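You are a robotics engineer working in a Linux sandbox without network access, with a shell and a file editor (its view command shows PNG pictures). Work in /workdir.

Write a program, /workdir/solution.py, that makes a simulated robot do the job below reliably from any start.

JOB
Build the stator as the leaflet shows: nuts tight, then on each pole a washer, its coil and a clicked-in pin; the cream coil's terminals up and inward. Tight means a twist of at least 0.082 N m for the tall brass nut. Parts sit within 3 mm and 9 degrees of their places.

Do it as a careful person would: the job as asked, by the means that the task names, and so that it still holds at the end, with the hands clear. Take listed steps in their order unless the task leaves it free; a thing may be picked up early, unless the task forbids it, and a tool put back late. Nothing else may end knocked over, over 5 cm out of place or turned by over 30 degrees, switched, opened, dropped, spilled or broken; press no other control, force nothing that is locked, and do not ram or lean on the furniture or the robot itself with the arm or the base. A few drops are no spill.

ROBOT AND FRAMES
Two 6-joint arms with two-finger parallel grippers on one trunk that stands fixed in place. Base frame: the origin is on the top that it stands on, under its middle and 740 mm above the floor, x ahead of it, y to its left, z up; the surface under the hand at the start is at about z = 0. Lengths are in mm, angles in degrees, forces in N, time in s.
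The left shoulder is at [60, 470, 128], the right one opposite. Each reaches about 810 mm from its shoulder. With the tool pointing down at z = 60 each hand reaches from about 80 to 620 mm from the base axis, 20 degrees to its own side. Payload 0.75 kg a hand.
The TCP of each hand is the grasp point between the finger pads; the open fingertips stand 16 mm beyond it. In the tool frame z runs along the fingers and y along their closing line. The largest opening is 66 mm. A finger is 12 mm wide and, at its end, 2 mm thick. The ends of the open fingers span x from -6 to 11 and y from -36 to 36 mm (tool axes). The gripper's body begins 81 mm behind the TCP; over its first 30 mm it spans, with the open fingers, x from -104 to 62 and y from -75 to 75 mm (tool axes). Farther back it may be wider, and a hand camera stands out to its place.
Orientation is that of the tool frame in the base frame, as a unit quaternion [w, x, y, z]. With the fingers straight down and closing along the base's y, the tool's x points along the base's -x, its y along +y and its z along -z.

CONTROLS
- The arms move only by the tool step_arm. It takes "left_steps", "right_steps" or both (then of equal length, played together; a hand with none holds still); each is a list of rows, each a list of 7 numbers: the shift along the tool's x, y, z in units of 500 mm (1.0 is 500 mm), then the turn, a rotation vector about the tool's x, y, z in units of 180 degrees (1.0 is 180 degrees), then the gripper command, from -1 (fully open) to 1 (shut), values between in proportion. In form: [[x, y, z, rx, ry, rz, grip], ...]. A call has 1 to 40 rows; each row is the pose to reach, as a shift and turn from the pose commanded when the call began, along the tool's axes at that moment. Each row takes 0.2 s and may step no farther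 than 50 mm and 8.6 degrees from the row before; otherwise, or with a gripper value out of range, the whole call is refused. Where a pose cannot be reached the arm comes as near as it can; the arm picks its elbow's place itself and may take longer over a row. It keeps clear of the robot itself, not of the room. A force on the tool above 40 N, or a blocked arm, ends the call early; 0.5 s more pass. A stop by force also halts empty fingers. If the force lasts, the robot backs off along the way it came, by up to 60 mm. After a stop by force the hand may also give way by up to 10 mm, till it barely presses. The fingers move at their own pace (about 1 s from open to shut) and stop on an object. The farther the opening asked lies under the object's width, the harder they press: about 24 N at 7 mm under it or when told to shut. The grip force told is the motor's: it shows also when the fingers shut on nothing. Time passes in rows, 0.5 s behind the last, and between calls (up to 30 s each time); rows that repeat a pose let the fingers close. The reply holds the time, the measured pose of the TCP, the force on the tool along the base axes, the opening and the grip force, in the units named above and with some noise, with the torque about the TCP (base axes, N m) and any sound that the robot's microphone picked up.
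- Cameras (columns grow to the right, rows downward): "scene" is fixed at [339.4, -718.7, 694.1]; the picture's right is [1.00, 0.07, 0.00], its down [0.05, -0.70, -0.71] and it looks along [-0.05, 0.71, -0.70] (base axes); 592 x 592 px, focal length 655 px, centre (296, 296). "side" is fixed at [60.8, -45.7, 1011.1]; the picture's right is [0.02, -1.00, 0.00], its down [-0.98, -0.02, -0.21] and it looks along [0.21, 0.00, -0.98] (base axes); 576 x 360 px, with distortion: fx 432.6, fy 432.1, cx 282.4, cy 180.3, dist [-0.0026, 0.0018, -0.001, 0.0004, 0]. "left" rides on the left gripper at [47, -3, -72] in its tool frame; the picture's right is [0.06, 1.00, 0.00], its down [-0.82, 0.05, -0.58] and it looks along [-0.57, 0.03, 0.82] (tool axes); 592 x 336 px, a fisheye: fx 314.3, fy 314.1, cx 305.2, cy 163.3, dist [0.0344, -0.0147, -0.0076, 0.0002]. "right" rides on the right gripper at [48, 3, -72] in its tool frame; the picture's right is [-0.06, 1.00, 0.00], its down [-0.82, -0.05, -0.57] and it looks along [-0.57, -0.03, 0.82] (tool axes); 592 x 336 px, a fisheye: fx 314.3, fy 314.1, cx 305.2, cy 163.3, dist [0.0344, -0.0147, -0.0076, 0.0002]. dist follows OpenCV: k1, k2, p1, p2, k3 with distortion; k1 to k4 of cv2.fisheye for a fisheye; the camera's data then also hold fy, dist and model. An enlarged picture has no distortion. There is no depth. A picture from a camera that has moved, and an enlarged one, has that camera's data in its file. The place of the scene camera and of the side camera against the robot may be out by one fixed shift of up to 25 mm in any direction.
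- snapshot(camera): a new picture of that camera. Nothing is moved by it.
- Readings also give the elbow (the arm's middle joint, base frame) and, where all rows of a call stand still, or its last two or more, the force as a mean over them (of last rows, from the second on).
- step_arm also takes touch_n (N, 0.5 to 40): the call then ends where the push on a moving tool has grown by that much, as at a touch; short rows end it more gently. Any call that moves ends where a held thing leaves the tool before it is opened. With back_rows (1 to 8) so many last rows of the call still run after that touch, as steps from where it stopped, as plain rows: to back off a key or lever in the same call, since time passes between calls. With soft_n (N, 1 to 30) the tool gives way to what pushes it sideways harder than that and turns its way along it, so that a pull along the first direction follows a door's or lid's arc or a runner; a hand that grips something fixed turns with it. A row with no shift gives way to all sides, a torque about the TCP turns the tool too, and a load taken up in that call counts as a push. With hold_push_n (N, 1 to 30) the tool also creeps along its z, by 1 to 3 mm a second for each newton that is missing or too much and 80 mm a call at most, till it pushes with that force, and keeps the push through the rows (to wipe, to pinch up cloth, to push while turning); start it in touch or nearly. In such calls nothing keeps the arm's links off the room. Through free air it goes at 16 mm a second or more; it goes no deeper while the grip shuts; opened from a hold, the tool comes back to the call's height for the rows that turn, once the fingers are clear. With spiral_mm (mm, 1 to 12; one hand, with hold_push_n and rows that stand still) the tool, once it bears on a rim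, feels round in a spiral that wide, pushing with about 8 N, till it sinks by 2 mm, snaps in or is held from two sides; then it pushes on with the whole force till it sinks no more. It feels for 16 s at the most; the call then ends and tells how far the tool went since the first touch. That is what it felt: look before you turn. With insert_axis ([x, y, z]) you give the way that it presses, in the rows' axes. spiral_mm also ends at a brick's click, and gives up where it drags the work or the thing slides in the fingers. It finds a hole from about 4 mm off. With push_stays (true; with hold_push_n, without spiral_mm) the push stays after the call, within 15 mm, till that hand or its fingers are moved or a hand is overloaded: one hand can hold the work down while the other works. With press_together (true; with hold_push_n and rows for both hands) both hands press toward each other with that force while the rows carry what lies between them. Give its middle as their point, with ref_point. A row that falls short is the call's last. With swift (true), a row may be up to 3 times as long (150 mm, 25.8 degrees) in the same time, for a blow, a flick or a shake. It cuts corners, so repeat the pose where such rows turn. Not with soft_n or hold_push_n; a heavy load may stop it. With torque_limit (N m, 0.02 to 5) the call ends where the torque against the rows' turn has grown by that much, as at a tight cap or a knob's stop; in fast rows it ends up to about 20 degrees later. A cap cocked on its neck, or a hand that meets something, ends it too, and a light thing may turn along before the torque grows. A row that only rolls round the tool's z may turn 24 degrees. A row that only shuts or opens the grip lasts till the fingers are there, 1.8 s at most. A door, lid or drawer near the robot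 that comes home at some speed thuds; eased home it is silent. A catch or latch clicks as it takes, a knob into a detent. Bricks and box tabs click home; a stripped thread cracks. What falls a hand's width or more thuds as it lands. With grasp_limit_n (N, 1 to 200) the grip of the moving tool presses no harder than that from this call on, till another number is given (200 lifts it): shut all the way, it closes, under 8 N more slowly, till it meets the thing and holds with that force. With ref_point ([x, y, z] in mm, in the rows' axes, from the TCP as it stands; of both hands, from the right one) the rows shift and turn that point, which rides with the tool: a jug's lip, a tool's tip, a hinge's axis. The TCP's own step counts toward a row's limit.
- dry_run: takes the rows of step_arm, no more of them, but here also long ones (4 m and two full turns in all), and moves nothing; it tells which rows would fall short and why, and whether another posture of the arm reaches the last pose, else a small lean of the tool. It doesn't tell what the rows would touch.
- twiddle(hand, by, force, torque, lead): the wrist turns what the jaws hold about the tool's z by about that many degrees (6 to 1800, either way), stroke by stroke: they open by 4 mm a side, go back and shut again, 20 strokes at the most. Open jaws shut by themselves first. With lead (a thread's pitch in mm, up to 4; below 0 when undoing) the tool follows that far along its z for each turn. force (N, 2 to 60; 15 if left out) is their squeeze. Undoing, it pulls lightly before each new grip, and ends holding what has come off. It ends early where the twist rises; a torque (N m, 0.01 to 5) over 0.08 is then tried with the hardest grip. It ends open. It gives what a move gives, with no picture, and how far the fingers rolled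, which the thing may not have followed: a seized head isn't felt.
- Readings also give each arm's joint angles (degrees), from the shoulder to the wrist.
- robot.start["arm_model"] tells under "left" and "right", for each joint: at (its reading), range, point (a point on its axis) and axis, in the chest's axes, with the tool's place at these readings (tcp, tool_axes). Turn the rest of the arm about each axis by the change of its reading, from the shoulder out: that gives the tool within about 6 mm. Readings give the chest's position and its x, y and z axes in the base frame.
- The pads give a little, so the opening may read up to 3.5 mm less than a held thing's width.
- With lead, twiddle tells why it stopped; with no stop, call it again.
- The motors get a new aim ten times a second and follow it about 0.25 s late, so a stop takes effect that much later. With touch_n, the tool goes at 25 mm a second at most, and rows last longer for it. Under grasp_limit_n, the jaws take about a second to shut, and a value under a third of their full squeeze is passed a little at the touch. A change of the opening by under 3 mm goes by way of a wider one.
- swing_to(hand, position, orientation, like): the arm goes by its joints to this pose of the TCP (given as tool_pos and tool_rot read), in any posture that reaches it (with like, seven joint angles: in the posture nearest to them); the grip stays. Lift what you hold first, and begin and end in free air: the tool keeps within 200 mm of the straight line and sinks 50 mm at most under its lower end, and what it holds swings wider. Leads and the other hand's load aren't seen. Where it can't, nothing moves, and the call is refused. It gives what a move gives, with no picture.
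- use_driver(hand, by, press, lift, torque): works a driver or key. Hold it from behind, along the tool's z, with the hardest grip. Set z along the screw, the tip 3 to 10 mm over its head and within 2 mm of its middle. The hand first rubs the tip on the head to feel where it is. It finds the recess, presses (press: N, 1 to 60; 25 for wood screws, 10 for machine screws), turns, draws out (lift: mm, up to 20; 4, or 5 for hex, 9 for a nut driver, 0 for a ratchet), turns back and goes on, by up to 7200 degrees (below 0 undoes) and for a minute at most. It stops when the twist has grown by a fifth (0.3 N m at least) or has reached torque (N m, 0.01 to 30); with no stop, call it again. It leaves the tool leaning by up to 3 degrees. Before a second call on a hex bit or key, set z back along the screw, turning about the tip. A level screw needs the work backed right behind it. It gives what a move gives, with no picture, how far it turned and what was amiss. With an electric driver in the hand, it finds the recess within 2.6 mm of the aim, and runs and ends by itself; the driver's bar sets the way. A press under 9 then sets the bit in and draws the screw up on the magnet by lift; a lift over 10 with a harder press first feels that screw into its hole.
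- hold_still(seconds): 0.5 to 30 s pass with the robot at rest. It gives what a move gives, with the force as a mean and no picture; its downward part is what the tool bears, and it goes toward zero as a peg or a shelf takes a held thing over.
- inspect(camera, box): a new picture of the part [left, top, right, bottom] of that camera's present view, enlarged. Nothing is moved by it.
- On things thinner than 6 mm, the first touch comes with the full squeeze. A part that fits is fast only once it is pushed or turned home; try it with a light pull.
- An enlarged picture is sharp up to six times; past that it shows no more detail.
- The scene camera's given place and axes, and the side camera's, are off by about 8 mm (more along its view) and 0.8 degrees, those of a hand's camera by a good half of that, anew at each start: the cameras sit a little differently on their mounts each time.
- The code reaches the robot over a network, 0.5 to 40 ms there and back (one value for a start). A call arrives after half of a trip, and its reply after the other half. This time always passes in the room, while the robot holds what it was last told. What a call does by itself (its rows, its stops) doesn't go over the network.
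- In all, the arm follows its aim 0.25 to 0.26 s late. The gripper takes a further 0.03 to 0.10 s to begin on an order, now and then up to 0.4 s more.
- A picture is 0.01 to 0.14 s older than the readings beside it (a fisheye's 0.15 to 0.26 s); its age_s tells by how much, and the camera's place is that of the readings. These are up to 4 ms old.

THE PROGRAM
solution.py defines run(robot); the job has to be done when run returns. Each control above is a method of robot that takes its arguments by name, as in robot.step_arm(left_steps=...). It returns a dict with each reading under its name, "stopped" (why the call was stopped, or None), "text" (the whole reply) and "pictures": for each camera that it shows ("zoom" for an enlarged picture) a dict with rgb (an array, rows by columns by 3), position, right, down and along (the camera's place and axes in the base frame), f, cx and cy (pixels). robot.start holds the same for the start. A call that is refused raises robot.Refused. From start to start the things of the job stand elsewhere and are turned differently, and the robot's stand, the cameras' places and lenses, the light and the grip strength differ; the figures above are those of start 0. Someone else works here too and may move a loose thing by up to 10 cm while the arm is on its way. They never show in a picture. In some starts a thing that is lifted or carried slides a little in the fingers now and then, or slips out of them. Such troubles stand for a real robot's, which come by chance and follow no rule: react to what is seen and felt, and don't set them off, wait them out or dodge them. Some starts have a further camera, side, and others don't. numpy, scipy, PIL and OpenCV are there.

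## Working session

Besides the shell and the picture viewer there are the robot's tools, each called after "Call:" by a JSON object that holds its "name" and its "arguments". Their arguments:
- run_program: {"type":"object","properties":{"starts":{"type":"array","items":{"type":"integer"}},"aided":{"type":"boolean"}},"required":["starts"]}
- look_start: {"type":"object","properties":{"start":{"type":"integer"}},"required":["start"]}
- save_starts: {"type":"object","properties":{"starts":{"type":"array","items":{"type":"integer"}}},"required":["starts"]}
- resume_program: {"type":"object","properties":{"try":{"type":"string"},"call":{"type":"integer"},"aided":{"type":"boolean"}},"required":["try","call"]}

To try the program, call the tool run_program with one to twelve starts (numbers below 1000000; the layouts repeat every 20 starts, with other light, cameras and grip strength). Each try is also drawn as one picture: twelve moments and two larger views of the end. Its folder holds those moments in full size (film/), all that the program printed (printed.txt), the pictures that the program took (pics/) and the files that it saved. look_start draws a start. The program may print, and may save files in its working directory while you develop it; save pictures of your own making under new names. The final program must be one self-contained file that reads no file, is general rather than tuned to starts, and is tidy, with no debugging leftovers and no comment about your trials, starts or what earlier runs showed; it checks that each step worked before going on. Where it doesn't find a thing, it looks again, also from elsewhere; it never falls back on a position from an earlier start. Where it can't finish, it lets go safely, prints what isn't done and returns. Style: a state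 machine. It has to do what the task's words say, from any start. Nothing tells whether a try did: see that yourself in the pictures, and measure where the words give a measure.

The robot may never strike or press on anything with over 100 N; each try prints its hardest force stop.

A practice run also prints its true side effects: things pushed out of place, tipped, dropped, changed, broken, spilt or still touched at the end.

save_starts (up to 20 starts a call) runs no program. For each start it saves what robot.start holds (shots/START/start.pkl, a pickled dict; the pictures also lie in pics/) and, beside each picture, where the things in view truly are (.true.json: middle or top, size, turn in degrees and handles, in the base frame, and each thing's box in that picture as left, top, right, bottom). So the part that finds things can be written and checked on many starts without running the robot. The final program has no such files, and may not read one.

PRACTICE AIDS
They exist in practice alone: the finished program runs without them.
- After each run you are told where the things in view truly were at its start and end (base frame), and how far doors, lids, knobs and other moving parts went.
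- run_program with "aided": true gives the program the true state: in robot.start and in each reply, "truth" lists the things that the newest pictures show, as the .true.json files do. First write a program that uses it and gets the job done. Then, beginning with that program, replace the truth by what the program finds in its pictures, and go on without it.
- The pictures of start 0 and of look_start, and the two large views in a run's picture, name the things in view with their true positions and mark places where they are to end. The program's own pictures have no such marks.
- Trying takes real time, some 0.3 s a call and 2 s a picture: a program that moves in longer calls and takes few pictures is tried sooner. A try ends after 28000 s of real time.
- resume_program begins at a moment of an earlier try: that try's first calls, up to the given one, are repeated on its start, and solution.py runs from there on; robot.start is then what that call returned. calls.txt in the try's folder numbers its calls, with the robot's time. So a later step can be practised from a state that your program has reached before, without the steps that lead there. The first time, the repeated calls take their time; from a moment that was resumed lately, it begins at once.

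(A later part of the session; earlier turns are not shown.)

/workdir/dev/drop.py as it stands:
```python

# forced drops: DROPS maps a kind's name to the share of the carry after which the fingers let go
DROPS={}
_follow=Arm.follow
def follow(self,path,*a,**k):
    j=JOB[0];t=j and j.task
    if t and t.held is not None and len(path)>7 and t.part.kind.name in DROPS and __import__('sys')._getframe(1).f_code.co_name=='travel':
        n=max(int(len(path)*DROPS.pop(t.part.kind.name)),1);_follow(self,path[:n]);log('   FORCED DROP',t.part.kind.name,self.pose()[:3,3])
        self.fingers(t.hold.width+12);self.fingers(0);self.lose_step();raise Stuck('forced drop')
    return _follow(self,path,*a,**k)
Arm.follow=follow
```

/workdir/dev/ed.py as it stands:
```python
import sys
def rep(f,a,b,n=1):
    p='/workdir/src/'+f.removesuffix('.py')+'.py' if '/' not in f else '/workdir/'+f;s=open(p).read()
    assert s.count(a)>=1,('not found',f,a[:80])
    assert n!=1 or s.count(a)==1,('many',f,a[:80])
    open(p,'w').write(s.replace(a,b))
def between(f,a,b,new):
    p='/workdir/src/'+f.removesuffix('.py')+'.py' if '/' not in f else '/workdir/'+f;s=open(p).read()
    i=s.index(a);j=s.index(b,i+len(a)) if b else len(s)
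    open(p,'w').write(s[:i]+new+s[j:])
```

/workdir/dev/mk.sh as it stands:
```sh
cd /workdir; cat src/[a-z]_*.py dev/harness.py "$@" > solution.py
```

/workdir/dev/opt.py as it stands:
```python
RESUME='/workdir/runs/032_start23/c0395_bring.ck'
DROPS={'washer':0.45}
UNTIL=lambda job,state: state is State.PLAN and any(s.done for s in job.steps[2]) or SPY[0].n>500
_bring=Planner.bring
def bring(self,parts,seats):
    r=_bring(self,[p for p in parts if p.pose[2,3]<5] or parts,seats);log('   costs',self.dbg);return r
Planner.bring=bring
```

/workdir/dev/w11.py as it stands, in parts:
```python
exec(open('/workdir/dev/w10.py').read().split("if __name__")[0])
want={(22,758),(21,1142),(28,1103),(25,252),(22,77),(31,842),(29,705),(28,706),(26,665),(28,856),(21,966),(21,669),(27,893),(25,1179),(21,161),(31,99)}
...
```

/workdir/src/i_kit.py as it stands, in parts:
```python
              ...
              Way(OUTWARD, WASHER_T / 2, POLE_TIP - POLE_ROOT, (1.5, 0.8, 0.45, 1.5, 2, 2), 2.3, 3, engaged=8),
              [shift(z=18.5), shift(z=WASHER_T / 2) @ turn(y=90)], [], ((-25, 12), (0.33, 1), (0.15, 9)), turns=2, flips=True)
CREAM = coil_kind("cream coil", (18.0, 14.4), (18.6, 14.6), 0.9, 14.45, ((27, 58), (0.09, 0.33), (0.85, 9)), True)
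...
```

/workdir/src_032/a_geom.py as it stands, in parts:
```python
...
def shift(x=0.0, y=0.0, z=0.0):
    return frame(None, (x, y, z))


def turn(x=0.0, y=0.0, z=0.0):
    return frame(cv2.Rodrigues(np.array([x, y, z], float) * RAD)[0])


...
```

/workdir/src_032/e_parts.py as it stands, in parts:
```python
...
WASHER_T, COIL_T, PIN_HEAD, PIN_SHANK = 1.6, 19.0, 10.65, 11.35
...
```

```bash
cd /workdir; for s in 21 24 26 27 29 33; do grep -h "CARRY washer" runs/032_start$s/log.txt | grep miss0 | sed "s/^/$s /" | cut -c1-75| head -5; done
```

```text
21 #632 t1010 cpu101 CARRY washer right (166,-156) seat180 lean8 try1 miss0
21 #667 t1063 cpu106 CARRY washer right (174,-126) seat-108 lean8 try1 miss
21 #702 t1113 cpu110 CARRY washer right (161,-188) seat-36 lean8 try1 miss0
21 #751 t1184 cpu116 CARRY washer right (157,-220) seat108 lean1 try1 miss0
21 #800 t1258 cpu120 CARRY washer right (151,-252) seat36 lean8 try2 miss0
24 #439 t716 cpu90 CARRY washer right (157,-173) seat-108 lean7 try1 miss0
24 #488 t786 cpu94 CARRY washer right (140,-231) seat180 lean7 try1 miss0
24 #580 t930 cpu104 CARRY washer right (150,-198) seat-36 lean7 try1 miss0
24 #632 t1007 cpu108 CARRY washer right (169,-134) seat108 lean7 try1 miss0
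24 #701 t1112 cpu113 CARRY washer right (134,-254) seat36 lean7 try4 miss0
26 #476 t772 cpu97 CARRY washer right (226,-188) seat180 lean8 try1 miss0
26 #514 t830 cpu102 CARRY washer right (222,-157) seat-108 lean8 try1 miss0
26 #558 t896 cpu109 CARRY washer right (217,-126) seat-36 lean8 try3 miss0
26 #596 t954 cpu113 CARRY washer right (234,-254) seat108 lean6 try1 miss0
26 #661 t1065 cpu119 CARRY washer right (229,-222) seat36 lean9 try2 miss0
27 #435 t707 cpu88 CARRY washer right (210,-298) seat-108 lean7 try1 miss0
27 #474 t765 cpu93 CARRY washer right (218,-329) seat-36 lean8 try1 miss0
27 #513 t820 cpu97 CARRY washer right (195,-236) seat180 lean8 try1 miss0
27 #550 t876 cpu101 CARRY washer right (226,-361) seat108 lean7 try1 miss0
27 #589 t934 cpu105 CARRY washer right (203,-268) seat36 lean8 try1 miss0
29 #543 t830 cpu85 CARRY washer right (169,-133) seat-108 lean7 try1 miss0
29 #589 t905 cpu90 CARRY washer left (148,-8) seat108 lean7 try1 miss0
29 #628 t962 cpu94 CARRY washer left (158,-71) seat180 lean7 try1 miss0
29 #664 t1016 cpu98 CARRY washer left (163,-103) seat36 lean7 try1 miss0
29 #701 t1070 cpu102 CARRY washer left (153,-39) seat-36 lean7 try1 miss0
33 #397 t668 cpu101 CARRY washer right (223,-311) seat-108 lean8 try1 miss0
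33 #435 t723 cpu106 CARRY washer right (247,-185) seat180 lean8 try1 miss0
33 #495 t821 cpu112 CARRY washer right (235,-248) seat-36 lean8 try1 miss0
33 #543 t889 cpu116 CARRY washer right (240,-216) seat108 lean8 try1 miss0
33 #613 t999 cpu121 CARRY washer right (230,-278) seat36 lean15 try1 miss0
```

```bash
cd /workdir; sed -i "s#032_start23/c0395#032_start27/c0435#; s/0.45/0.5/; s/n>500/n>540/" dev/opt.py; sh dev/mk.sh dev/drop.py dev/opt.py
```

```text
(no output)
```

Call:
{"name": "resume_program", "arguments": {"try": "032_start27", "call": 435}}

```text
start 27: the program ran to its end; ended at 773 s after 44 calls; force stops 0; side effects: none; picture: runs/037_start27/film.png
truly, at the start (base frame, mm): five-pole core middle [366.0, 69.0, 6.0], turned 121.0 degrees; red pole washer middle [198.0, -235.0, 19.0], turned -76.0 degrees; cream source coil middle [394.0, -168.0, 18.0], turned -18.0 degrees; red pole washer middle [206.0, -266.0, 19.0], turned -76.0 degrees; copper lighting coil middle [97.0, -19.0, 15.0], turned -141.0 degrees; red pole washer middle [213.0, -297.0, 19.0], turned -76.0 degrees; green charging coil middle [191.0, 41.0, 15.0], turned 13.0 degrees; red pole washer middle [221.0, -328.0, 19.0], turned -76.0 degrees; green charging coil middle [372.0, -239.0, 15.0], turned -42.0 degrees; red pole washer middle [229.0, -359.0, 19.0], turned -76.0 degrees; copper lighting coil middle [207.0, -42.0, 15.0], turned 171.0 degrees; black pickup middle [389.0, -446.0, 14.0], turned 145.0 degrees; tall brass nut middle [139.0, -134.0, 6.0], turned -164.0 degrees; tall brass nut middle [434.0, -131.0, 6.0], turned 66.0 degrees; yellow locking pin middle [138.0, -4.0, 11.0], turned -4.0 degrees; yellow locking pin middle [337.0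, -416.0, 11.0], turned 36.0 degrees
truly, at the end (base frame, mm): five-pole core middle [294.0, -100.0, 48.0], turned -90.0 degrees; red pole washer middle [268.0, -99.0, 47.0], turned 180.0 degrees; cream source coil middle [394.0, -168.0, 18.0], turned -18.0 degrees; red pole washer middle [206.0, -266.0, 19.0], turned -76.0 degrees; copper lighting coil middle [97.0, -19.0, 15.0], turned -141.0 degrees; red pole washer middle [209.0, -316.0, 24.0], turned -76.0 degrees; green charging coil middle [191.0, 41.0, 15.0], turned 13.0 degrees; red pole washer middle [221.0, -329.0, 19.0], turned -76.0 degrees; green charging coil middle [372.0, -239.0, 15.0], turned -42.0 degrees; red pole washer middle [229.0, -359.0, 19.0], turned -76.0 degrees; copper lighting coil middle [207.0, -42.0, 15.0], turned 171.0 degrees; black pickup middle [389.0, -446.0, 14.0], turned 145.0 degrees; tall brass nut middle [305.0, -121.0, 60.0], turned -38.0 degrees; tall brass nut middle [305.0, -80.0, 60.0], turned 41.0 degrees; yellow locking pin middle [138.0, -4.0, 11.0], turned -4.0 degrees; yellow locking pin middle [337.0, -416.0, 11.0], turned 36.0 degrees
#438 forced drop; search washer
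Not done: washer, washer, washer, washer, cream coil, copper coil, copper coil, green coil, green coil, pin, pin, pin, pin, pin, pickup ().
```

```bash
cd /workdir; cut -c1-190 runs/037_start27/log.txt | head -60
```

```text
#435 t707 cpu1 CARRY washer right (210,-298) seat-108 lean7 try1 miss0
   FORCED DROP washer [ 234.92 -244.78  102.01]
   TROUBLE Stuck('forced drop')
#438 t713 cpu1 RECOVER washer right (210,-298) seat-108 lean7 try1 miss0
#438 t713 cpu1 SEARCH 
   discover washer [441] (206,-320,14|0.0 q0.54) 
#441 t716 cpu2 PLAN 
   costs [[   4.34    4.47    4.32    4.77    4.37]
 [   4.39    4.52    4.36    4.81    4.42]
 [   4.57    4.7     4.55    5.      4.6 ]
 [   4.48    4.61    4.46    4.91    4.51]
 [1000.   1000.   1000.   1000.   1000.  ]]
#441 t716 cpu3 FETCH washer right (196,-236) seat180 lean7 try1 miss0
   examine v443 q0.90 n135/1 [-0.41 -0.64 -0.34 -0.21  1.16  0.02] z 18.1
   settle True 3 [ 0.29 -0.65 -0.03  0.47 -0.14 -0.02]
   settle True 0 [ 0.42 -0.22 -0.03  0.3  -0.18 -0.  ]
#451 t735 cpu3 CARRY washer right (195,-236) seat180 lean8 try1 miss0
   load v453 q0.95 n167/2 [ 0.19 -0.18 -0.22 -0.69 -1.79 -0.11] w 33.8
#453 t740 cpu4 ENTER 
   load v455 q0.98 n167/2 [-0.13 -0.02  0.16 -0.11  0.12 -0.19] w 33.8
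   base q0.88 n450/1 [ 0.57  0.52 -0.56  0.01  0.11 -0.02]
   settle True 2 [ 0.16  0.87  0.26 -0.25 -1.3   0.13]
   slide_on 28.5 -> 24.2 [24.15  0.37 -0.97  0.1  -0.28 -0.03] F [-0.2 -1.2 -1. ]
#459 t749 cpu4 PUSH 
   slide_on 24.2 -> 7.5 [ 7.46  0.16 -0.87  0.   -0.07 -0.02] F [-1.1  0.1 -0.3]
#461 t752 cpu4 RELEASE 
#465 t757 cpu4 CHECK 
   base q0.91 n700/1 [ 0.54  0.48 -0.53  0.03  0.11 -0.  ]
   onseat v466 q0.83 n149/1 True [ 8.02  0.13  8.02 -0.02 -0.69  0.3  -0.13 -0.02] 
#466 t757 cpu5 PLAN 
#466 t757 cpu5 FETCH washer right (257,-101) seat180 lean7 try2 miss0
   base q0.89 n556/1 [ 0.47  0.09 -0.34  0.    0.15  0.  ]
   onseat v468 q0.82 n173/1 True [ 8.07  0.17  8.07 -0.03 -0.58  0.24 -0.16 -0.06] 
   settle True 0 [ 0.39  0.4  -0.14 -0.21 -0.21 -0.12]
   settle True 0 [ 0.43  0.58 -0.08 -0.21 -0.23 -0.14]
#472 t765 cpu6 PUSH 
   slide_on 8.0 -> 1.5 [ 1.52 -0.42 -0.36  0.2  -0.46 -0.44] F [-3.1 -3.2 -0.5]
#474 t768 cpu6 RELEASE 
#478 t773 cpu6 CHECK 
   base q0.86 n600/1 [ 0.42  0.49 -0.32  0.07  0.14 -0.04]
   onseat v479 q0.90 n143/1 True [ 1.09  0.49  1.09 -0.91 -0.98 -0.08 -0.41 -0.26] done
END #479 t773 rss193 
```

```bash
cd /workdir; sed -i "s/0.5}/0.62}/" dev/opt.py; sh dev/mk.sh dev/drop.py dev/opt.py; cat dev/opt.py | head -3
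```

```text
RESUME='/workdir/runs/032_start27/c0435_bring.ck'
DROPS={'washer':0.62}
UNTIL=lambda job,state: state is State.PLAN and any(s.done for s in job.steps[2]) or SPY[0].n>540
```

Call:
{"name": "resume_program", "arguments": {"try": "032_start27", "call": 435}}

```text
start 27: the program ran to its end; ended at 758 s after 31 calls; force stops 0; side effects: none; picture: runs/038_start27/film.png
truly, at the start (base frame, mm): five-pole core middle [366.0, 69.0, 6.0], turned 121.0 degrees; red pole washer middle [198.0, -235.0, 19.0], turned -76.0 degrees; cream source coil middle [394.0, -168.0, 18.0], turned -18.0 degrees; red pole washer middle [206.0, -266.0, 19.0], turned -76.0 degrees; copper lighting coil middle [97.0, -19.0, 15.0], turned -141.0 degrees; red pole washer middle [213.0, -297.0, 19.0], turned -76.0 degrees; green charging coil middle [191.0, 41.0, 15.0], turned 13.0 degrees; red pole washer middle [221.0, -328.0, 19.0], turned -76.0 degrees; green charging coil middle [372.0, -239.0, 15.0], turned -42.0 degrees; red pole washer middle [229.0, -359.0, 19.0], turned -76.0 degrees; copper lighting coil middle [207.0, -42.0, 15.0], turned 171.0 degrees; black pickup middle [389.0, -446.0, 14.0], turned 145.0 degrees; tall brass nut middle [139.0, -134.0, 6.0], turned -164.0 degrees; tall brass nut middle [434.0, -131.0, 6.0], turned 66.0 degrees; yellow locking pin middle [138.0, -4.0, 11.0], turned -4.0 degrees; yellow locking pin middle [337.0, -416.0, 11.0], turned 36.0 degrees
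truly, at the end (base frame, mm): five-pole core middle [294.0, -100.0, 48.0], turned -90.0 degrees; red pole washer middle [198.0, -235.0, 19.0], turned -76.0 degrees; cream source coil middle [394.0, -168.0, 18.0], turned -18.0 degrees; red pole washer middle [206.0, -266.0, 19.0], turned -76.0 degrees; copper lighting coil middle [97.0, -19.0, 15.0], turned -141.0 degrees; red pole washer middle [269.0, -99.0, 47.0], turned 180.0 degrees; green charging coil middle [191.0, 41.0, 15.0], turned 13.0 degrees; red pole washer middle [221.0, -328.0, 19.0], turned -76.0 degrees; green charging coil middle [372.0, -239.0, 15.0], turned -42.0 degrees; red pole washer middle [229.0, -359.0, 19.0], turned -76.0 degrees; copper lighting coil middle [207.0, -42.0, 15.0], turned 171.0 degrees; black pickup middle [389.0, -446.0, 14.0], turned 145.0 degrees; tall brass nut middle [305.0, -121.0, 60.0], turned -38.0 degrees; tall brass nut middle [305.0, -80.0, 60.0], turned 41.0 degrees; yellow locking pin middle [138.0, -4.0, 11.0], turned -4.0 degrees; yellow locking pin middle [337.0, -416.0, 11.0], turned 36.0 degrees
#438 forced drop; search washer
Not done: washer, washer, washer, washer, cream coil, copper coil, copper coil, green coil, green coil, pin, pin, pin, pin, pin, pickup ().
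```

```bash
cd /workdir; cut -c1-170 runs/038_start27/log.txt | head -60
```

```text
#435 t707 cpu1 CARRY washer right (210,-298) seat-108 lean7 try1 miss0
   FORCED DROP washer [ 243.95 -225.65  100.66]
   TROUBLE Stuck('forced drop')
#438 t714 cpu1 RECOVER washer right (210,-298) seat-108 lean7 try1 miss0
#438 t714 cpu1 SEARCH 
   discover washer [441] (269,-253,1|0.0 q0.87) 
#441 t716 cpu1 PLAN 
   costs [[  18.58 1000.     19.57 1000.     19.38]]
#441 t716 cpu2 FETCH washer right (269,-253) seat180 lean30 try1 miss0
   examine v443 q0.87 n231/1 [ 0.04  0.72 -1.29  0.27 -1.03  0.03] z 0.8
   settle True 1 [ 0.18 -0.02  0.52 -0.09  0.2  -0.09]
#449 t731 cpu3 CARRY washer right (270,-252) seat180 lean31 try1 miss0
   load v452 q0.96 n196/2 [-0.1   0.02  0.07 -0.07 -0.6   0.02] w 33.8
#452 t739 cpu3 ENTER 
   load v454 q0.98 n196/2 [ 0.09 -0.05 -0.14 -0.21 -0.17  0.06] w 33.8
   base q0.89 n357/1 [ 1.16  0.71 -0.65 -0.22  0.33  0.18]
   settle True 1 [ 0.57 -0.59 -0.36 -0.29 -0.39  0.64]
   slide_on 28.8 -> 22.8 [22.76 -0.33  0.14 -0.19  0.05 -0.12] F [-1.   2.9 -1.3]
#457 t746 cpu4 PUSH 
   slide_on 22.8 -> -0.5 [-0.48 -0.34 -0.87  0.29 -0.05 -0.  ] F [-2.7 -1.4  0.3]
#461 t752 cpu4 RELEASE 
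#465 t758 cpu4 CHECK 
   base q0.90 n539/1 [ 0.79  0.22 -0.53 -0.26  0.41  0.16]
   onseat v466 q0.87 n147/1 True [ 0.07  0.67  0.07 -0.63 -1.06  0.16 -0.38 -0.55] done
END #466 t758 rss194 
```

```bash
cd /workdir; python3 - <<'EOF'
import sys;sys.path.insert(0,'/workdir/dev')
from ed import *
rep('i_kit','shift(z=WASHER_T / 2) @ turn(y=90)], [], ','shift(z=WASHER_T / 2) @ turn(y=90)], [1], ')
EOF
: > dev/opt.py; sh dev/mk.sh; df -h /workdir | tail -1
```

```text
/dev/vda        252G   11G   71G  14% /
```

Call:
{"name": "run_program", "arguments": {"starts": [30,32,34,35,36,37,38,39,40,42,45,48]}}

```text
start 30: the program ran to its end; ended at 1727 s after 998 calls; force stops 0; side effects: none; picture: runs/039_start30/film.png
truly, at the start (base frame, mm): five-pole core middle [58.0, 148.0, 6.0], turned 26.0 degrees; red pole washer middle [196.0, -156.0, 19.0], turned -113.0 degrees; cream source coil middle [396.0, 1.0, 18.0], turned 139.0 degrees; red pole washer middle [183.0, -186.0, 19.0], turned -113.0 degrees; copper lighting coil middle [128.0, -34.0, 15.0], turned 79.0 degrees; red pole washer middle [171.0, -215.0, 19.0], turned -113.0 degrees; green charging coil middle [216.0, 0.0, 15.0], turned -10.0 degrees; red pole washer middle [158.0, -245.0, 19.0], turned -113.0 degrees; green charging coil middle [386.0, 212.0, 15.0], turned -22.0 degrees; red pole washer middle [146.0, -274.0, 19.0], turned -113.0 degrees; copper lighting coil middle [181.0, -91.0, 15.0], turned -60.0 degrees; black pickup middle [55.0, -231.0, 14.0], turned 170.0 degrees; tall brass nut middle [193.0, -47.0, 6.0], turned -70.0 degrees; tall brass nut middle [431.0, -173.0, 6.0], turned 2.0 degrees; yellow locking pin middle [400.0, 76.0, 6.0], turned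 125.0 degrees; yellow locking pin middle [425.0, 93.0, 11.0], turned -32.0 degrees
truly, at the end (base frame, mm): five-pole core middle [295.0, 0.0, 48.0], turned -89.0 degrees; red pole washer middle [321.0, -18.0, 47.0], turned -34.0 degrees; cream source coil middle [260.0, -2.0, 51.0], turned -179.0 degrees; red pole washer middle [291.0, -28.0, 47.0], turned -107.0 degrees; copper lighting coil middle [286.0, 37.0, 47.0], turned 109.0 degrees; red pole washer middle [269.0, -2.0, 47.0], turned -179.0 degrees; green charging coil middle [331.0, -22.0, 47.0], turned 146.0 degrees; red pole washer middle [322.0, 17.0, 47.0], turned -143.0 degrees; green charging coil middle [329.0, 23.0, 47.0], turned -143.0 degrees; red pole washer middle [288.0, 26.0, 47.0], turned -71.0 degrees; copper lighting coil middle [287.0, -38.0, 47.0], turned 73.0 degrees; black pickup middle [360.0, 0.0, 40.0], turned 90.0 degrees; tall brass nut middle [305.0, 20.0, 60.0], turned -80.0 degrees; tall brass nut middle [305.0, -21.0, 60.0], turned -42.0 degrees; yellow locking pin middle [342.0, 33.0, 55.0], turned 114.0 degrees; yellow locking pin middle [280.0, 52.0, 54.0], turned -162.0 degrees

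The stator is built.

start 32: the program ran to its end; ended at 1571 s after 958 calls; force stops 0; side effects: none; picture: runs/039_start32/film.png
truly, at the start (base frame, mm): five-pole core middle [431.0, 292.0, 6.0], turned -167.0 degrees; red pole washer middle [192.0, -144.0, 19.0], turned -92.0 degrees; cream source coil middle [431.0, 184.0, 18.0], turned 49.0 degrees; red pole washer middle [190.0, -176.0, 19.0], turned -92.0 degrees; copper lighting coil middle [134.0, 60.0, 15.0], turned -58.0 degrees; red pole washer middle [189.0, -208.0, 19.0], turned -92.0 degrees; green charging coil middle [261.0, 133.0, 15.0], turned -78.0 degrees; red pole washer middle [188.0, -240.0, 19.0], turned -92.0 degrees; green charging coil middle [248.0, 230.0, 15.0], turned 63.0 degrees; red pole washer middle [186.0, -272.0, 19.0], turned -92.0 degrees; copper lighting coil middle [236.0, 46.0, 15.0], turned -127.0 degrees; black pickup middle [443.0, -137.0, 14.0], turned 149.0 degrees; tall brass nut middle [274.0, -148.0, 6.0], turned 35.0 degrees; tall brass nut middle [559.0, -245.0, 6.0], turned -75.0 degrees; yellow locking pin middle [273.0, -316.0, 11.0], turned 76.0 degrees; yellow locking pin middle [446.0, 64.0, 11.0], turned -60.0 degrees
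truly, at the end (base frame, mm): five-pole core middle [344.0, 0.0, 48.0], turned -90.0 degrees; red pole washer middle [340.0, -28.0, 47.0], turned -108.0 degrees; cream source coil middle [310.0, 0.0, 51.0], turned 180.0 degrees; red pole washer middle [371.0, -17.0, 47.0], turned -36.0 degrees; copper lighting coil middle [336.0, 37.0, 47.0], turned -72.0 degrees; red pole washer middle [371.0, 17.0, 47.0], turned -144.0 degrees; green charging coil middle [380.0, -23.0, 47.0], turned -36.0 degrees; red pole washer middle [319.0, -1.0, 47.0], turned -180.0 degrees; green charging coil middle [380.0, 23.0, 47.0], turned -144.0 degrees; red pole washer middle [339.0, 27.0, 47.0], turned -72.0 degrees; copper lighting coil middle [337.0, -38.0, 47.0], turned -108.0 degrees; black pickup middle [410.0, -1.0, 40.0], turned 90.0 degrees; tall brass nut middle [355.0, -21.0, 60.0], turned 0.0 degrees; tall brass nut middle [355.0, 20.0, 60.0], turned -78.0 degrees; yellow locking pin middle [331.0, -53.0, 54.0], turned -17.0 degrees; yellow locking pin middle [393.0, 32.0, 54.0], turned 144.0 degrees

The stator is built.

start 34: the program ran to its end; ended at 1653 s after 969 calls; force stops 0; side effects: none; picture: runs/039_start34/film.png
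truly, at the start (base frame, mm): five-pole core middle [300.0, 172.0, 6.0], turned -4.0 degrees; red pole washer middle [246.0, -211.0, 19.0], turned -87.0 degrees; cream source coil middle [170.0, -18.0, 18.0], turned 100.0 degrees; red pole washer middle [248.0, -243.0, 19.0], turned -87.0 degrees; copper lighting coil middle [408.0, -8.0, 15.0], turned -141.0 degrees; red pole washer middle [250.0, -275.0, 19.0], turned -87.0 degrees; green charging coil middle [186.0, 55.0, 15.0], turned 95.0 degrees; red pole washer middle [252.0, -307.0, 19.0], turned -87.0 degrees; green charging coil middle [45.0, 180.0, 15.0], turned -39.0 degrees; red pole washer middle [253.0, -339.0, 19.0], turned -87.0 degrees; copper lighting coil middle [428.0, -82.0, 15.0], turned 80.0 degrees; black pickup middle [166.0, -194.0, 14.0], turned 25.0 degrees; tall brass nut middle [444.0, 108.0, 6.0], turned 179.0 degrees; tall brass nut middle [440.0, -183.0, 6.0], turned -63.0 degrees; yellow locking pin middle [433.0, -151.0, 11.0], turned 9.0 degrees; yellow locking pin middle [242.0, 63.0, 11.0], turned 44.0 degrees
truly, at the end (base frame, mm): five-pole core middle [294.0, -100.0, 48.0], turned -89.0 degrees; red pole washer middle [289.0, -73.0, 47.0], turned -72.0 degrees; cream source coil middle [260.0, -101.0, 51.0], turned -178.0 degrees; red pole washer middle [289.0, -128.0, 47.0], turned 73.0 degrees; copper lighting coil middle [285.0, -63.0, 47.0], turned 108.0 degrees; red pole washer middle [322.0, -117.0, 47.0], turned -35.0 degrees; green charging coil middle [330.0, -123.0, 47.0], turned 145.0 degrees; red pole washer middle [269.0, -100.0, 47.0], turned -179.0 degrees; green charging coil middle [329.0, -77.0, 47.0], turned 37.0 degrees; red pole washer middle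 [321.0, -83.0, 47.0], turned -143.0 degrees; copper lighting coil middle [287.0, -138.0, 47.0], turned -107.0 degrees; black pickup middle [360.0, -100.0, 40.0], turned 90.0 degrees; tall brass nut middle [305.0, -80.0, 60.0], turned 27.0 degrees; tall brass nut middle [305.0, -120.0, 60.0], turned -40.0 degrees; yellow locking pin middle [242.0, -101.0, 54.0], turned 94.0 degrees; yellow locking pin middle [280.0, -48.0, 54.0], turned -102.0 degrees
search pickup
The stator is built.

start 35: the program ran to its end; ended at 1648 s after 983 calls; force stops 0; side effects: none; picture: runs/039_start35/film.png
truly, at the start (base frame, mm): five-pole core middle [398.0, 273.0, 6.0], turned 171.0 degrees; red pole washer middle [241.0, -149.0, 19.0], turned -95.0 degrees; cream source coil middle [67.0, -120.0, 18.0], turned -142.0 degrees; red pole washer middle [238.0, -181.0, 19.0], turned -95.0 degrees; copper lighting coil middle [151.0, -2.0, 15.0], turned -62.0 degrees; red pole washer middle [235.0, -213.0, 19.0], turned -95.0 degrees; green charging coil middle [137.0, -83.0, 15.0], turned 153.0 degrees; red pole washer middle [232.0, -245.0, 19.0], turned -95.0 degrees; green charging coil middle [162.0, 241.0, 15.0], turned 2.0 degrees; red pole washer middle [229.0, -277.0, 19.0], turned -95.0 degrees; copper lighting coil middle [258.0, 310.0, 15.0], turned 81.0 degrees; black pickup middle [223.0, -91.0, 14.0], turned -172.0 degrees; tall brass nut middle [164.0, -210.0, 6.0], turned -144.0 degrees; tall brass nut middle [488.0, -355.0, 6.0], turned -106.0 degrees; yellow locking pin middle [377.0, 121.0, 11.0], turned -44.0 degrees; yellow locking pin middle [217.0, 103.0, 11.0], turned -163.0 degrees
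truly, at the end (base frame, mm): five-pole core middle [295.0, 0.0, 48.0], turned -91.0 degrees; red pole washer middle [321.0, -17.0, 47.0], turned -37.0 degrees; cream source coil middle [260.0, 0.0, 51.0], turned 180.0 degrees; red pole washer middle [269.0, 0.0, 47.0], turned 180.0 degrees; copper lighting coil middle [285.0, -37.0, 47.0], turned -108.0 degrees; red pole washer middle [289.0, 27.0, 47.0], turned -73.0 degrees; green charging coil middle [329.0, -24.0, 47.0], turned -37.0 degrees; red pole washer middle [289.0, -28.0, 47.0], turned -109.0 degrees; green charging coil middle [330.0, 23.0, 47.0], turned 36.0 degrees; red pole washer middle [322.0, 16.0, 47.0], turned -144.0 degrees; copper lighting coil middle [287.0, 37.0, 47.0], turned 107.0 degrees; black pickup middle [360.0, 0.0, 40.0], turned 89.0 degrees; tall brass nut middle [305.0, 20.0, 60.0], turned 26.0 degrees; tall brass nut middle [305.0, -21.0, 60.0], turned 60.0 degrees; yellow locking pin middle [343.0, 32.0, 54.0], turned -49.0 degrees; yellow locking pin middle [243.0, 0.0, 54.0], turned -175.0 degrees

The stator is built.

start 36: the program ran to its end; ended at 1689 s after 1030 calls; force stops 0; side effects: none; picture: runs/039_start36/film.png
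truly, at the start (base frame, mm): five-pole core middle [410.0, 202.0, 6.0], turned 107.0 degrees; red pole washer middle [231.0, -265.0, 19.0], turned -103.0 degrees; cream source coil middle [156.0, 198.0, 18.0], turned 40.0 degrees; red pole washer middle [224.0, -296.0, 19.0], turned -103.0 degrees; copper lighting coil middle [420.0, -49.0, 15.0], turned 83.0 degrees; red pole washer middle [217.0, -327.0, 19.0], turned -103.0 degrees; green charging coil middle [121.0, -104.0, 15.0], turned -19.0 degrees; red pole washer middle [209.0, -359.0, 19.0], turned -103.0 degrees; green charging coil middle [431.0, -138.0, 15.0], turned 84.0 degrees; red pole washer middle [202.0, -390.0, 19.0], turned -103.0 degrees; copper lighting coil middle [268.0, 63.0, 15.0], turned 51.0 degrees; black pickup middle [407.0, -246.0, 14.0], turned 137.0 degrees; tall brass nut middle [185.0, -36.0, 6.0], turned -110.0 degrees; tall brass nut middle [399.0, -99.0, 6.0], turned -143.0 degrees; yellow locking pin middle [426.0, 37.0, 11.0], turned -54.0 degrees; yellow locking pin middle [345.0, -209.0, 11.0], turned 121.0 degrees
truly, at the end (base frame, mm): five-pole core middle [294.0, -100.0, 48.0], turned -90.0 degrees; red pole washer middle [322.0, -117.0, 47.0], turned -36.0 degrees; cream source coil middle [260.0, -99.0, 51.0], turned 180.0 degrees; red pole washer middle [288.0, -73.0, 47.0], turned 108.0 degrees; copper lighting coil middle [285.0, -137.0, 47.0], turned 72.0 degrees; red pole washer middle [321.0, -83.0, 47.0], turned -144.0 degrees; green charging coil middle [330.0, -124.0, 47.0], turned 144.0 degrees; red pole washer middle [290.0, -128.0, 47.0], turned 72.0 degrees; green charging coil middle [329.0, -77.0, 47.0], turned -144.0 degrees; red pole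 washer middle [269.0, -99.0, 47.0], turned 0.0 degrees; copper lighting coil middle [286.0, -63.0, 47.0], turned -72.0 degrees; black pickup middle [360.0, -100.0, 40.0], turned -90.0 degrees; tall brass nut middle [305.0, -80.0, 60.0], turned 40.0 degrees; tall brass nut middle [305.0, -121.0, 60.0], turned -157.0 degrees; yellow locking pin middle [281.0, -47.0, 54.0], turned -7.0 degrees; yellow locking pin middle [242.0, -100.0, 54.0], turned -4.0 degrees

The stator is built.

start 37: the program ran to its end; ended at 2064 s after 1284 calls; force stops 0; side effects: none; picture: runs/039_start37/film.png
truly, at the start (base frame, mm): five-pole core middle [434.0, 214.0, 6.0], turned 106.0 degrees; red pole washer middle [251.0, -231.0, 19.0], turned -91.0 degrees; cream source coil middle [299.0, 110.0, 18.0], turned -86.0 degrees; red pole washer middle [250.0, -263.0, 19.0], turned -91.0 degrees; copper lighting coil middle [444.0, 77.0, 15.0], turned -85.0 degrees; red pole washer middle [250.0, -295.0, 19.0], turned -91.0 degrees; green charging coil middle [212.0, 213.0, 15.0], turned -138.0 degrees; red pole washer middle [249.0, -327.0, 19.0], turned -91.0 degrees; green charging coil middle [224.0, -93.0, 15.0], turned 150.0 degrees; red pole washer middle [249.0, -359.0, 19.0], turned -91.0 degrees; copper lighting coil middle [439.0, 0.0, 15.0], turned 165.0 degrees; black pickup middle [429.0, -337.0, 14.0], turned 131.0 degrees; tall brass nut middle [122.0, -279.0, 6.0], turned -165.0 degrees; tall brass nut middle [351.0, 105.0, 6.0], turned 70.0 degrees; yellow locking pin middle [187.0, -140.0, 11.0], turned 87.0 degrees; yellow locking pin middle [252.0, 71.0, 11.0], turned 34.0 degrees
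truly, at the end (base frame, mm): five-pole core middle [345.0, -50.0, 48.0], turned -90.0 degrees; red pole washer middle [339.0, -77.0, 47.0], turned -108.0 degrees; cream source coil middle [310.0, -50.0, 51.0], turned 179.0 degrees; red pole washer middle [339.0, -23.0, 47.0], turned -72.0 degrees; copper lighting coil middle [336.0, -13.0, 47.0], turned -72.0 degrees; red pole washer middle [371.0, -67.0, 47.0], turned 144.0 degrees; green charging coil middle [380.0, -73.0, 47.0], turned -36.0 degrees; red pole washer middle [319.0, -49.0, 47.0], turned 0.0 degrees; green charging coil middle [380.0, -26.0, 47.0], turned -144.0 degrees; red pole washer middle [372.0, -33.0, 47.0], turned -144.0 degrees; copper lighting coil middle [336.0, -87.0, 47.0], turned -108.0 degrees; black pickup middle [410.0, -50.0, 40.0], turned -91.0 degrees; tall brass nut middle [355.0, -70.0, 60.0], turned -102.0 degrees; tall brass nut middle [355.0, -30.0, 60.0], turned -80.0 degrees; yellow locking pin middle [293.0, -50.0, 54.0], turned 30.0 degrees; yellow locking pin middle [393.0, -17.0, 54.0], turned -20.0 degrees
search washer
The stator is built.

start 38: the program ran to its end; ended at 1654 s after 1013 calls; force stops 0; side effects: none; picture: runs/039_start38/film.png
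truly, at the start (base frame, mm): five-pole core middle [370.0, 247.0, 6.0], turned -83.0 degrees; red pole washer middle [224.0, -198.0, 19.0], turned -95.0 degrees; cream source coil middle [203.0, 111.0, 18.0], turned -171.0 degrees; red pole washer middle [221.0, -230.0, 19.0], turned -95.0 degrees; copper lighting coil middle [100.0, 179.0, 15.0], turned -179.0 degrees; red pole washer middle [218.0, -262.0, 19.0], turned -95.0 degrees; green charging coil middle [209.0, 304.0, 15.0], turned -162.0 degrees; red pole washer middle [216.0, -294.0, 19.0], turned -95.0 degrees; green charging coil middle [381.0, -124.0, 15.0], turned 19.0 degrees; red pole washer middle [213.0, -325.0, 19.0], turned -95.0 degrees; copper lighting coil middle [264.0, 316.0, 15.0], turned -58.0 degrees; black pickup middle [428.0, -125.0, 14.0], turned 71.0 degrees; tall brass nut middle [383.0, 59.0, 6.0], turned 52.0 degrees; tall brass nut middle [445.0, 32.0, 6.0], turned 108.0 degrees; yellow locking pin middle [449.0, -76.0, 11.0], turned 4.0 degrees; yellow locking pin middle [251.0, 119.0, 11.0], turned 64.0 degrees
truly, at the end (base frame, mm): five-pole core middle [294.0, 0.0, 48.0], turned -91.0 degrees; red pole washer middle [288.0, -27.0, 47.0], turned -109.0 degrees; cream source coil middle [260.0, 1.0, 51.0], turned 179.0 degrees; red pole washer middle [320.0, -18.0, 47.0], turned 143.0 degrees; copper lighting coil middle [284.0, -37.0, 47.0], turned 71.0 degrees; red pole washer middle [269.0, 1.0, 47.0], turned -1.0 degrees; green charging coil middle [330.0, 22.0, 47.0], turned -146.0 degrees; red pole washer middle [321.0, 17.0, 47.0], turned -146.0 degrees; green charging coil middle [329.0, -24.0, 47.0], turned 143.0 degrees; red pole washer middle [289.0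, 27.0, 47.0], turned -73.0 degrees; copper lighting coil middle [286.0, 37.0, 47.0], turned -73.0 degrees; black pickup middle [360.0, -1.0, 40.0], turned -90.0 degrees; tall brass nut middle [305.0, 20.0, 60.0], turned 88.0 degrees; tall brass nut middle [305.0, -21.0, 60.0], turned 76.0 degrees; yellow locking pin middle [280.0, -53.0, 54.0], turned 14.0 degrees; yellow locking pin middle [282.0, 53.0, 55.0], turned -14.0 degrees
search pickup
The stator is built.

start 39: the program ran to its end; ended at 1740 s after 1054 calls; force stops 2, the hardest at 40 N; side effects: none; picture: runs/039_start39/film.png
truly, at the start (base frame, mm): five-pole core middle [369.0, 208.0, 6.0], turned -46.0 degrees; red pole washer middle [279.0, -220.0, 19.0], turned -81.0 degrees; cream source coil middle [217.0, -65.0, 18.0], turned -81.0 degrees; red pole washer middle [284.0, -251.0, 19.0], turned -81.0 degrees; copper lighting coil middle [166.0, -13.0, 15.0], turned -35.0 degrees; red pole washer middle [289.0, -283.0, 19.0], turned -81.0 degrees; green charging coil middle [129.0, 237.0, 15.0], turned 105.0 degrees; red pole washer middle [294.0, -314.0, 19.0], turned -81.0 degrees; green charging coil middle [276.0, 62.0, 15.0], turned 56.0 degrees; red pole washer middle [299.0, -346.0, 19.0], turned -81.0 degrees; copper lighting coil middle [89.0, 24.0, 15.0], turned 10.0 degrees; black pickup middle [162.0, -201.0, 14.0], turned -102.0 degrees; tall brass nut middle [263.0, -24.0, 6.0], turned 82.0 degrees; tall brass nut middle [501.0, -24.0, 6.0], turned 41.0 degrees; yellow locking pin middle [470.0, -34.0, 11.0], turned 18.0 degrees; yellow locking pin middle [167.0, -131.0, 11.0], turned 74.0 degrees
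truly, at the end (base frame, mm): five-pole core middle [344.0, -50.0, 48.0], turned -89.0 degrees; red pole washer middle [338.0, -23.0, 47.0], turned -71.0 degrees; cream source coil middle [310.0, -50.0, 51.0], turned -179.0 degrees; red pole washer middle [371.0, -33.0, 47.0], turned -143.0 degrees; copper lighting coil middle [336.0, -88.0, 47.0], turned 73.0 degrees; red pole washer middle [319.0, -50.0, 47.0], turned 1.0 degrees; green charging coil middle [380.0, -27.0, 47.0], turned 37.0 degrees; red pole washer middle [372.0, -66.0, 47.0], turned -35.0 degrees; green charging coil middle [379.0, -73.0, 47.0], turned 145.0 degrees; red pole washer middle [339.0, -78.0, 47.0], turned 72.0 degrees; copper lighting coil middle [335.0, -13.0, 47.0], turned 109.0 degrees; black pickup middle [410.0, -50.0, 40.0], turned -90.0 degrees; tall brass nut middle [355.0, -71.0, 60.0], turned 64.0 degrees; tall brass nut middle [355.0, -30.0, 60.0], turned 42.0 degrees; yellow locking pin middle [292.0, -51.0, 54.0], turned -26.0 degrees; yellow locking pin middle [331.0, -103.0, 54.0], turned 158.0 degrees
search pin; #1011 the right arm was stopped: stopped in row 7 (right hand): the force on
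The stator is built.

start 40: the program ran to its end; ended at 1799 s after 1064 calls; force stops 0; side effects: none; picture: runs/039_start40/film.png
truly, at the start (base frame, mm): five-pole core middle [424.0, 154.0, 6.0], turned -114.0 degrees; red pole washer middle [288.0, -194.0, 19.0], turned -86.0 degrees; cream source coil middle [180.0, -41.0, 18.0], turned -53.0 degrees; red pole washer middle [290.0, -226.0, 19.0], turned -86.0 degrees; copper lighting coil middle [218.0, 130.0, 15.0], turned 35.0 degrees; red pole washer middle [292.0, -258.0, 19.0], turned -86.0 degrees; green charging coil middle [245.0, 286.0, 15.0], turned 74.0 degrees; red pole washer middle [295.0, -290.0, 19.0], turned -86.0 degrees; green charging coil middle [463.0, 28.0, 15.0], turned 13.0 degrees; red pole washer middle [297.0, -322.0, 19.0], turned -86.0 degrees; copper lighting coil middle [211.0, 29.0, 15.0], turned -79.0 degrees; black pickup middle [78.0, -301.0, 14.0], turned 126.0 degrees; tall brass nut middle [462.0, -31.0, 6.0], turned 74.0 degrees; tall brass nut middle [395.0, -393.0, 6.0], turned 136.0 degrees; yellow locking pin middle [259.0, -71.0, 11.0], turned -61.0 degrees; yellow locking pin middle [272.0, 55.0, 11.0], turned 102.0 degrees
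truly, at the end (base frame, mm): five-pole core middle [345.0, -50.0, 48.0], turned -90.0 degrees; red pole washer middle [338.0, -23.0, 47.0], turned 108.0 degrees; cream source coil middle [310.0, -49.0, 51.0], turned 180.0 degrees; red pole washer middle [319.0, -49.0, 47.0], turned 180.0 degrees; copper lighting coil middle [336.0, -13.0, 47.0], turned 108.0 degrees; red pole washer middle [372.0, -34.0, 47.0], turned -144.0 degrees; green charging coil middle [380.0, -27.0, 47.0], turned -144.0 degrees; red pole washer middle [340.0, -78.0, 47.0], turned 72.0 degrees; green charging coil middle [380.0, -73.0, 47.0], turned 144.0 degrees; red pole washer middle [372.0, -67.0, 47.0], turned -36.0 degrees; copper lighting coil middle [337.0, -87.0, 47.0], turned 72.0 degrees; black pickup middle [410.0, -50.0, 40.0], turned -90.0 degrees; tall brass nut middle [355.0, -30.0, 60.0], turned -77.0 degrees; tall brass nut middle [355.0, -71.0, 60.0], turned 178.0 degrees; yellow locking pin middle [393.0, -83.0, 54.0], turned -106.0 degrees; yellow locking pin middle [331.0, 3.0, 54.0], turned -41.0 degrees

The stator is built.

start 42: the program ran to its end; ended at 1677 s after 971 calls; force stops 0; side effects: none; picture: runs/039_start42/film.png
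truly, at the start (base frame, mm): five-pole core middle [379.0, 125.0, 6.0], turned -96.0 degrees; red pole washer middle [230.0, -245.0, 19.0], turned -104.0 degrees; cream source coil middle [400.0, -99.0, 18.0], turned -7.0 degrees; red pole washer middle [222.0, -276.0, 19.0], turned -104.0 degrees; copper lighting coil middle [382.0, 273.0, 15.0], turned 167.0 degrees; red pole washer middle [215.0, -307.0, 19.0], turned -104.0 degrees; green charging coil middle [226.0, 83.0, 15.0], turned -13.0 degrees; red pole washer middle [207.0, -338.0, 19.0], turned -104.0 degrees; green charging coil middle [186.0, 18.0, 15.0], turned 91.0 degrees; red pole washer middle [199.0, -370.0, 19.0], turned -104.0 degrees; copper lighting coil middle [266.0, 150.0, 15.0], turned -91.0 degrees; black pickup middle [160.0, -174.0, 14.0], turned -72.0 degrees; tall brass nut middle [435.0, -214.0, 6.0], turned 124.0 degrees; tall brass nut middle [317.0, -414.0, 6.0], turned -93.0 degrees; yellow locking pin middle [94.0, -236.0, 11.0], turned -107.0 degrees; yellow locking pin middle [193.0, -88.0, 11.0], turned -163.0 degrees
truly, at the end (base frame, mm): five-pole core middle [295.0, -50.0, 48.0], turned -90.0 degrees; red pole washer middle [290.0, -22.0, 47.0], turned 108.0 degrees; cream source coil middle [260.0, -50.0, 51.0], turned -180.0 degrees; red pole washer middle [269.0, -50.0, 47.0], turned -180.0 degrees; copper lighting coil middle [287.0, -13.0, 47.0], turned 108.0 degrees; red pole washer middle [322.0, -34.0, 47.0], turned -144.0 degrees; green charging coil middle [330.0, -28.0, 47.0], turned 37.0 degrees; red pole washer middle [290.0, -78.0, 47.0], turned 72.0 degrees; green charging coil middle [331.0, -73.0, 47.0], turned 146.0 degrees; red pole washer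 middle [321.0, -68.0, 47.0], turned 144.0 degrees; copper lighting coil middle [286.0, -87.0, 47.0], turned -108.0 degrees; black pickup middle [360.0, -50.0, 40.0], turned -90.0 degrees; tall brass nut middle [305.0, -30.0, 60.0], turned 160.0 degrees; tall brass nut middle [305.0, -71.0, 60.0], turned -48.0 degrees; yellow locking pin middle [343.0, -83.0, 54.0], turned 25.0 degrees; yellow locking pin middle [243.0, -50.0, 54.0], turned -115.0 degrees

The stator is built.

start 45: the program ran to its end; ended at 1669 s after 999 calls; force stops 0; side effects: none; picture: runs/039_start45/film.png
truly, at the start (base frame, mm): five-pole core middle [424.0, 246.0, 6.0], turned -9.0 degrees; red pole washer middle [242.0, 9.0, 19.0], turned -87.0 degrees; cream source coil middle [221.0, 183.0, 18.0], turned -100.0 degrees; red pole washer middle [243.0, -23.0, 19.0], turned -87.0 degrees; copper lighting coil middle [156.0, 201.0, 15.0], turned -44.0 degrees; red pole washer middle [245.0, -55.0, 19.0], turned -87.0 degrees; green charging coil middle [160.0, -6.0, 15.0], turned -16.0 degrees; red pole washer middle [246.0, -87.0, 19.0], turned -87.0 degrees; green charging coil middle [60.0, 270.0, 15.0], turned 41.0 degrees; red pole washer middle [248.0, -119.0, 19.0], turned -87.0 degrees; copper lighting coil middle [289.0, 175.0, 15.0], turned 132.0 degrees; black pickup middle [165.0, -81.0, 14.0], turned 124.0 degrees; tall brass nut middle [499.0, 80.0, 6.0], turned -165.0 degrees; tall brass nut middle [400.0, -290.0, 6.0], turned 42.0 degrees; yellow locking pin middle [449.0, -205.0, 11.0], turned 17.0 degrees; yellow locking pin middle [444.0, -126.0, 11.0], turned -67.0 degrees
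truly, at the end (base frame, mm): five-pole core middle [345.0, 50.0, 48.0], turned -91.0 degrees; red pole washer middle [320.0, 51.0, 47.0], turned -1.0 degrees; cream source coil middle [311.0, 50.0, 51.0], turned 179.0 degrees; red pole washer middle [372.0, 33.0, 47.0], turned -37.0 degrees; copper lighting coil middle [335.0, 13.0, 47.0], turned -109.0 degrees; red pole washer middle [341.0, 77.0, 47.0], turned -73.0 degrees; green charging coil middle [379.0, 26.0, 47.0], turned -37.0 degrees; red pole washer middle [372.0, 66.0, 47.0], turned -145.0 degrees; green charging coil middle [381.0, 73.0, 47.0], turned -145.0 degrees; red pole washer middle [338.0, 23.0, 47.0], turned -109.0 degrees; copper lighting coil middle [337.0, 87.0, 47.0], turned 107.0 degrees; black pickup middle [410.0, 50.0, 40.0], turned 90.0 degrees; tall brass nut middle [355.0, 70.0, 60.0], turned 46.0 degrees; tall brass nut middle [355.0, 29.0, 60.0], turned -43.0 degrees; yellow locking pin middle [330.0, -3.0, 54.0], turned -50.0 degrees; yellow locking pin middle [394.0, 82.0, 54.0], turned 7.0 degrees

The stator is built.

start 48: the program ran to its end; ended at 1526 s after 956 calls; force stops 0; side effects: none; picture: runs/039_start48/film.png
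truly, at the start (base frame, mm): five-pole core middle [215.0, 136.0, 6.0], turned 62.0 degrees; red pole washer middle [276.0, -325.0, 19.0], turned -77.0 degrees; cream source coil middle [464.0, -47.0, 18.0], turned 5.0 degrees; red pole washer middle [284.0, -357.0, 19.0], turned -77.0 degrees; copper lighting coil middle [186.0, -89.0, 15.0], turned -130.0 degrees; red pole washer middle [291.0, -388.0, 19.0], turned -77.0 degrees; green charging coil middle [486.0, -105.0, 15.0], turned 18.0 degrees; red pole washer middle [299.0, -419.0, 19.0], turned -77.0 degrees; green charging coil middle [431.0, -288.0, 15.0], turned -170.0 degrees; red pole washer middle [306.0, -450.0, 19.0], turned -77.0 degrees; copper lighting coil middle [250.0, 7.0, 15.0], turned 46.0 degrees; black pickup middle [173.0, -162.0, 14.0], turned 42.0 degrees; tall brass nut middle [415.0, -382.0, 6.0], turned -158.0 degrees; tall brass nut middle [486.0, -152.0, 6.0], turned -71.0 degrees; yellow locking pin middle [490.0, -388.0, 11.0], turned 49.0 degrees; yellow locking pin middle [250.0, -249.0, 11.0], turned -7.0 degrees
truly, at the end (base frame, mm): five-pole core middle [345.0, -150.0, 48.0], turned -90.0 degrees; red pole washer middle [339.0, -123.0, 47.0], turned 108.0 degrees; cream source coil middle [310.0, -149.0, 51.0], turned 180.0 degrees; red pole washer middle [319.0, -150.0, 47.0], turned 0.0 degrees; copper lighting coil middle [336.0, -113.0, 47.0], turned 108.0 degrees; red pole washer middle [372.0, -134.0, 47.0], turned -144.0 degrees; green charging coil middle [380.0, -127.0, 47.0], turned 36.0 degrees; red pole washer middle [340.0, -178.0, 47.0], turned 72.0 degrees; green charging coil middle [380.0, -173.0, 47.0], turned -36.0 degrees; red pole washer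 middle [372.0, -166.0, 47.0], turned -36.0 degrees; copper lighting coil middle [337.0, -187.0, 47.0], turned 72.0 degrees; black pickup middle [410.0, -150.0, 40.0], turned 90.0 degrees; tall brass nut middle [355.0, -171.0, 60.0], turned -167.0 degrees; tall brass nut middle [355.0, -130.0, 60.0], turned -89.0 degrees; yellow locking pin middle [393.0, -183.0, 54.0], turned 138.0 degrees; yellow locking pin middle [393.0, -117.0, 54.0], turned -149.0 degrees
search washer; search green
The stator is built.
```

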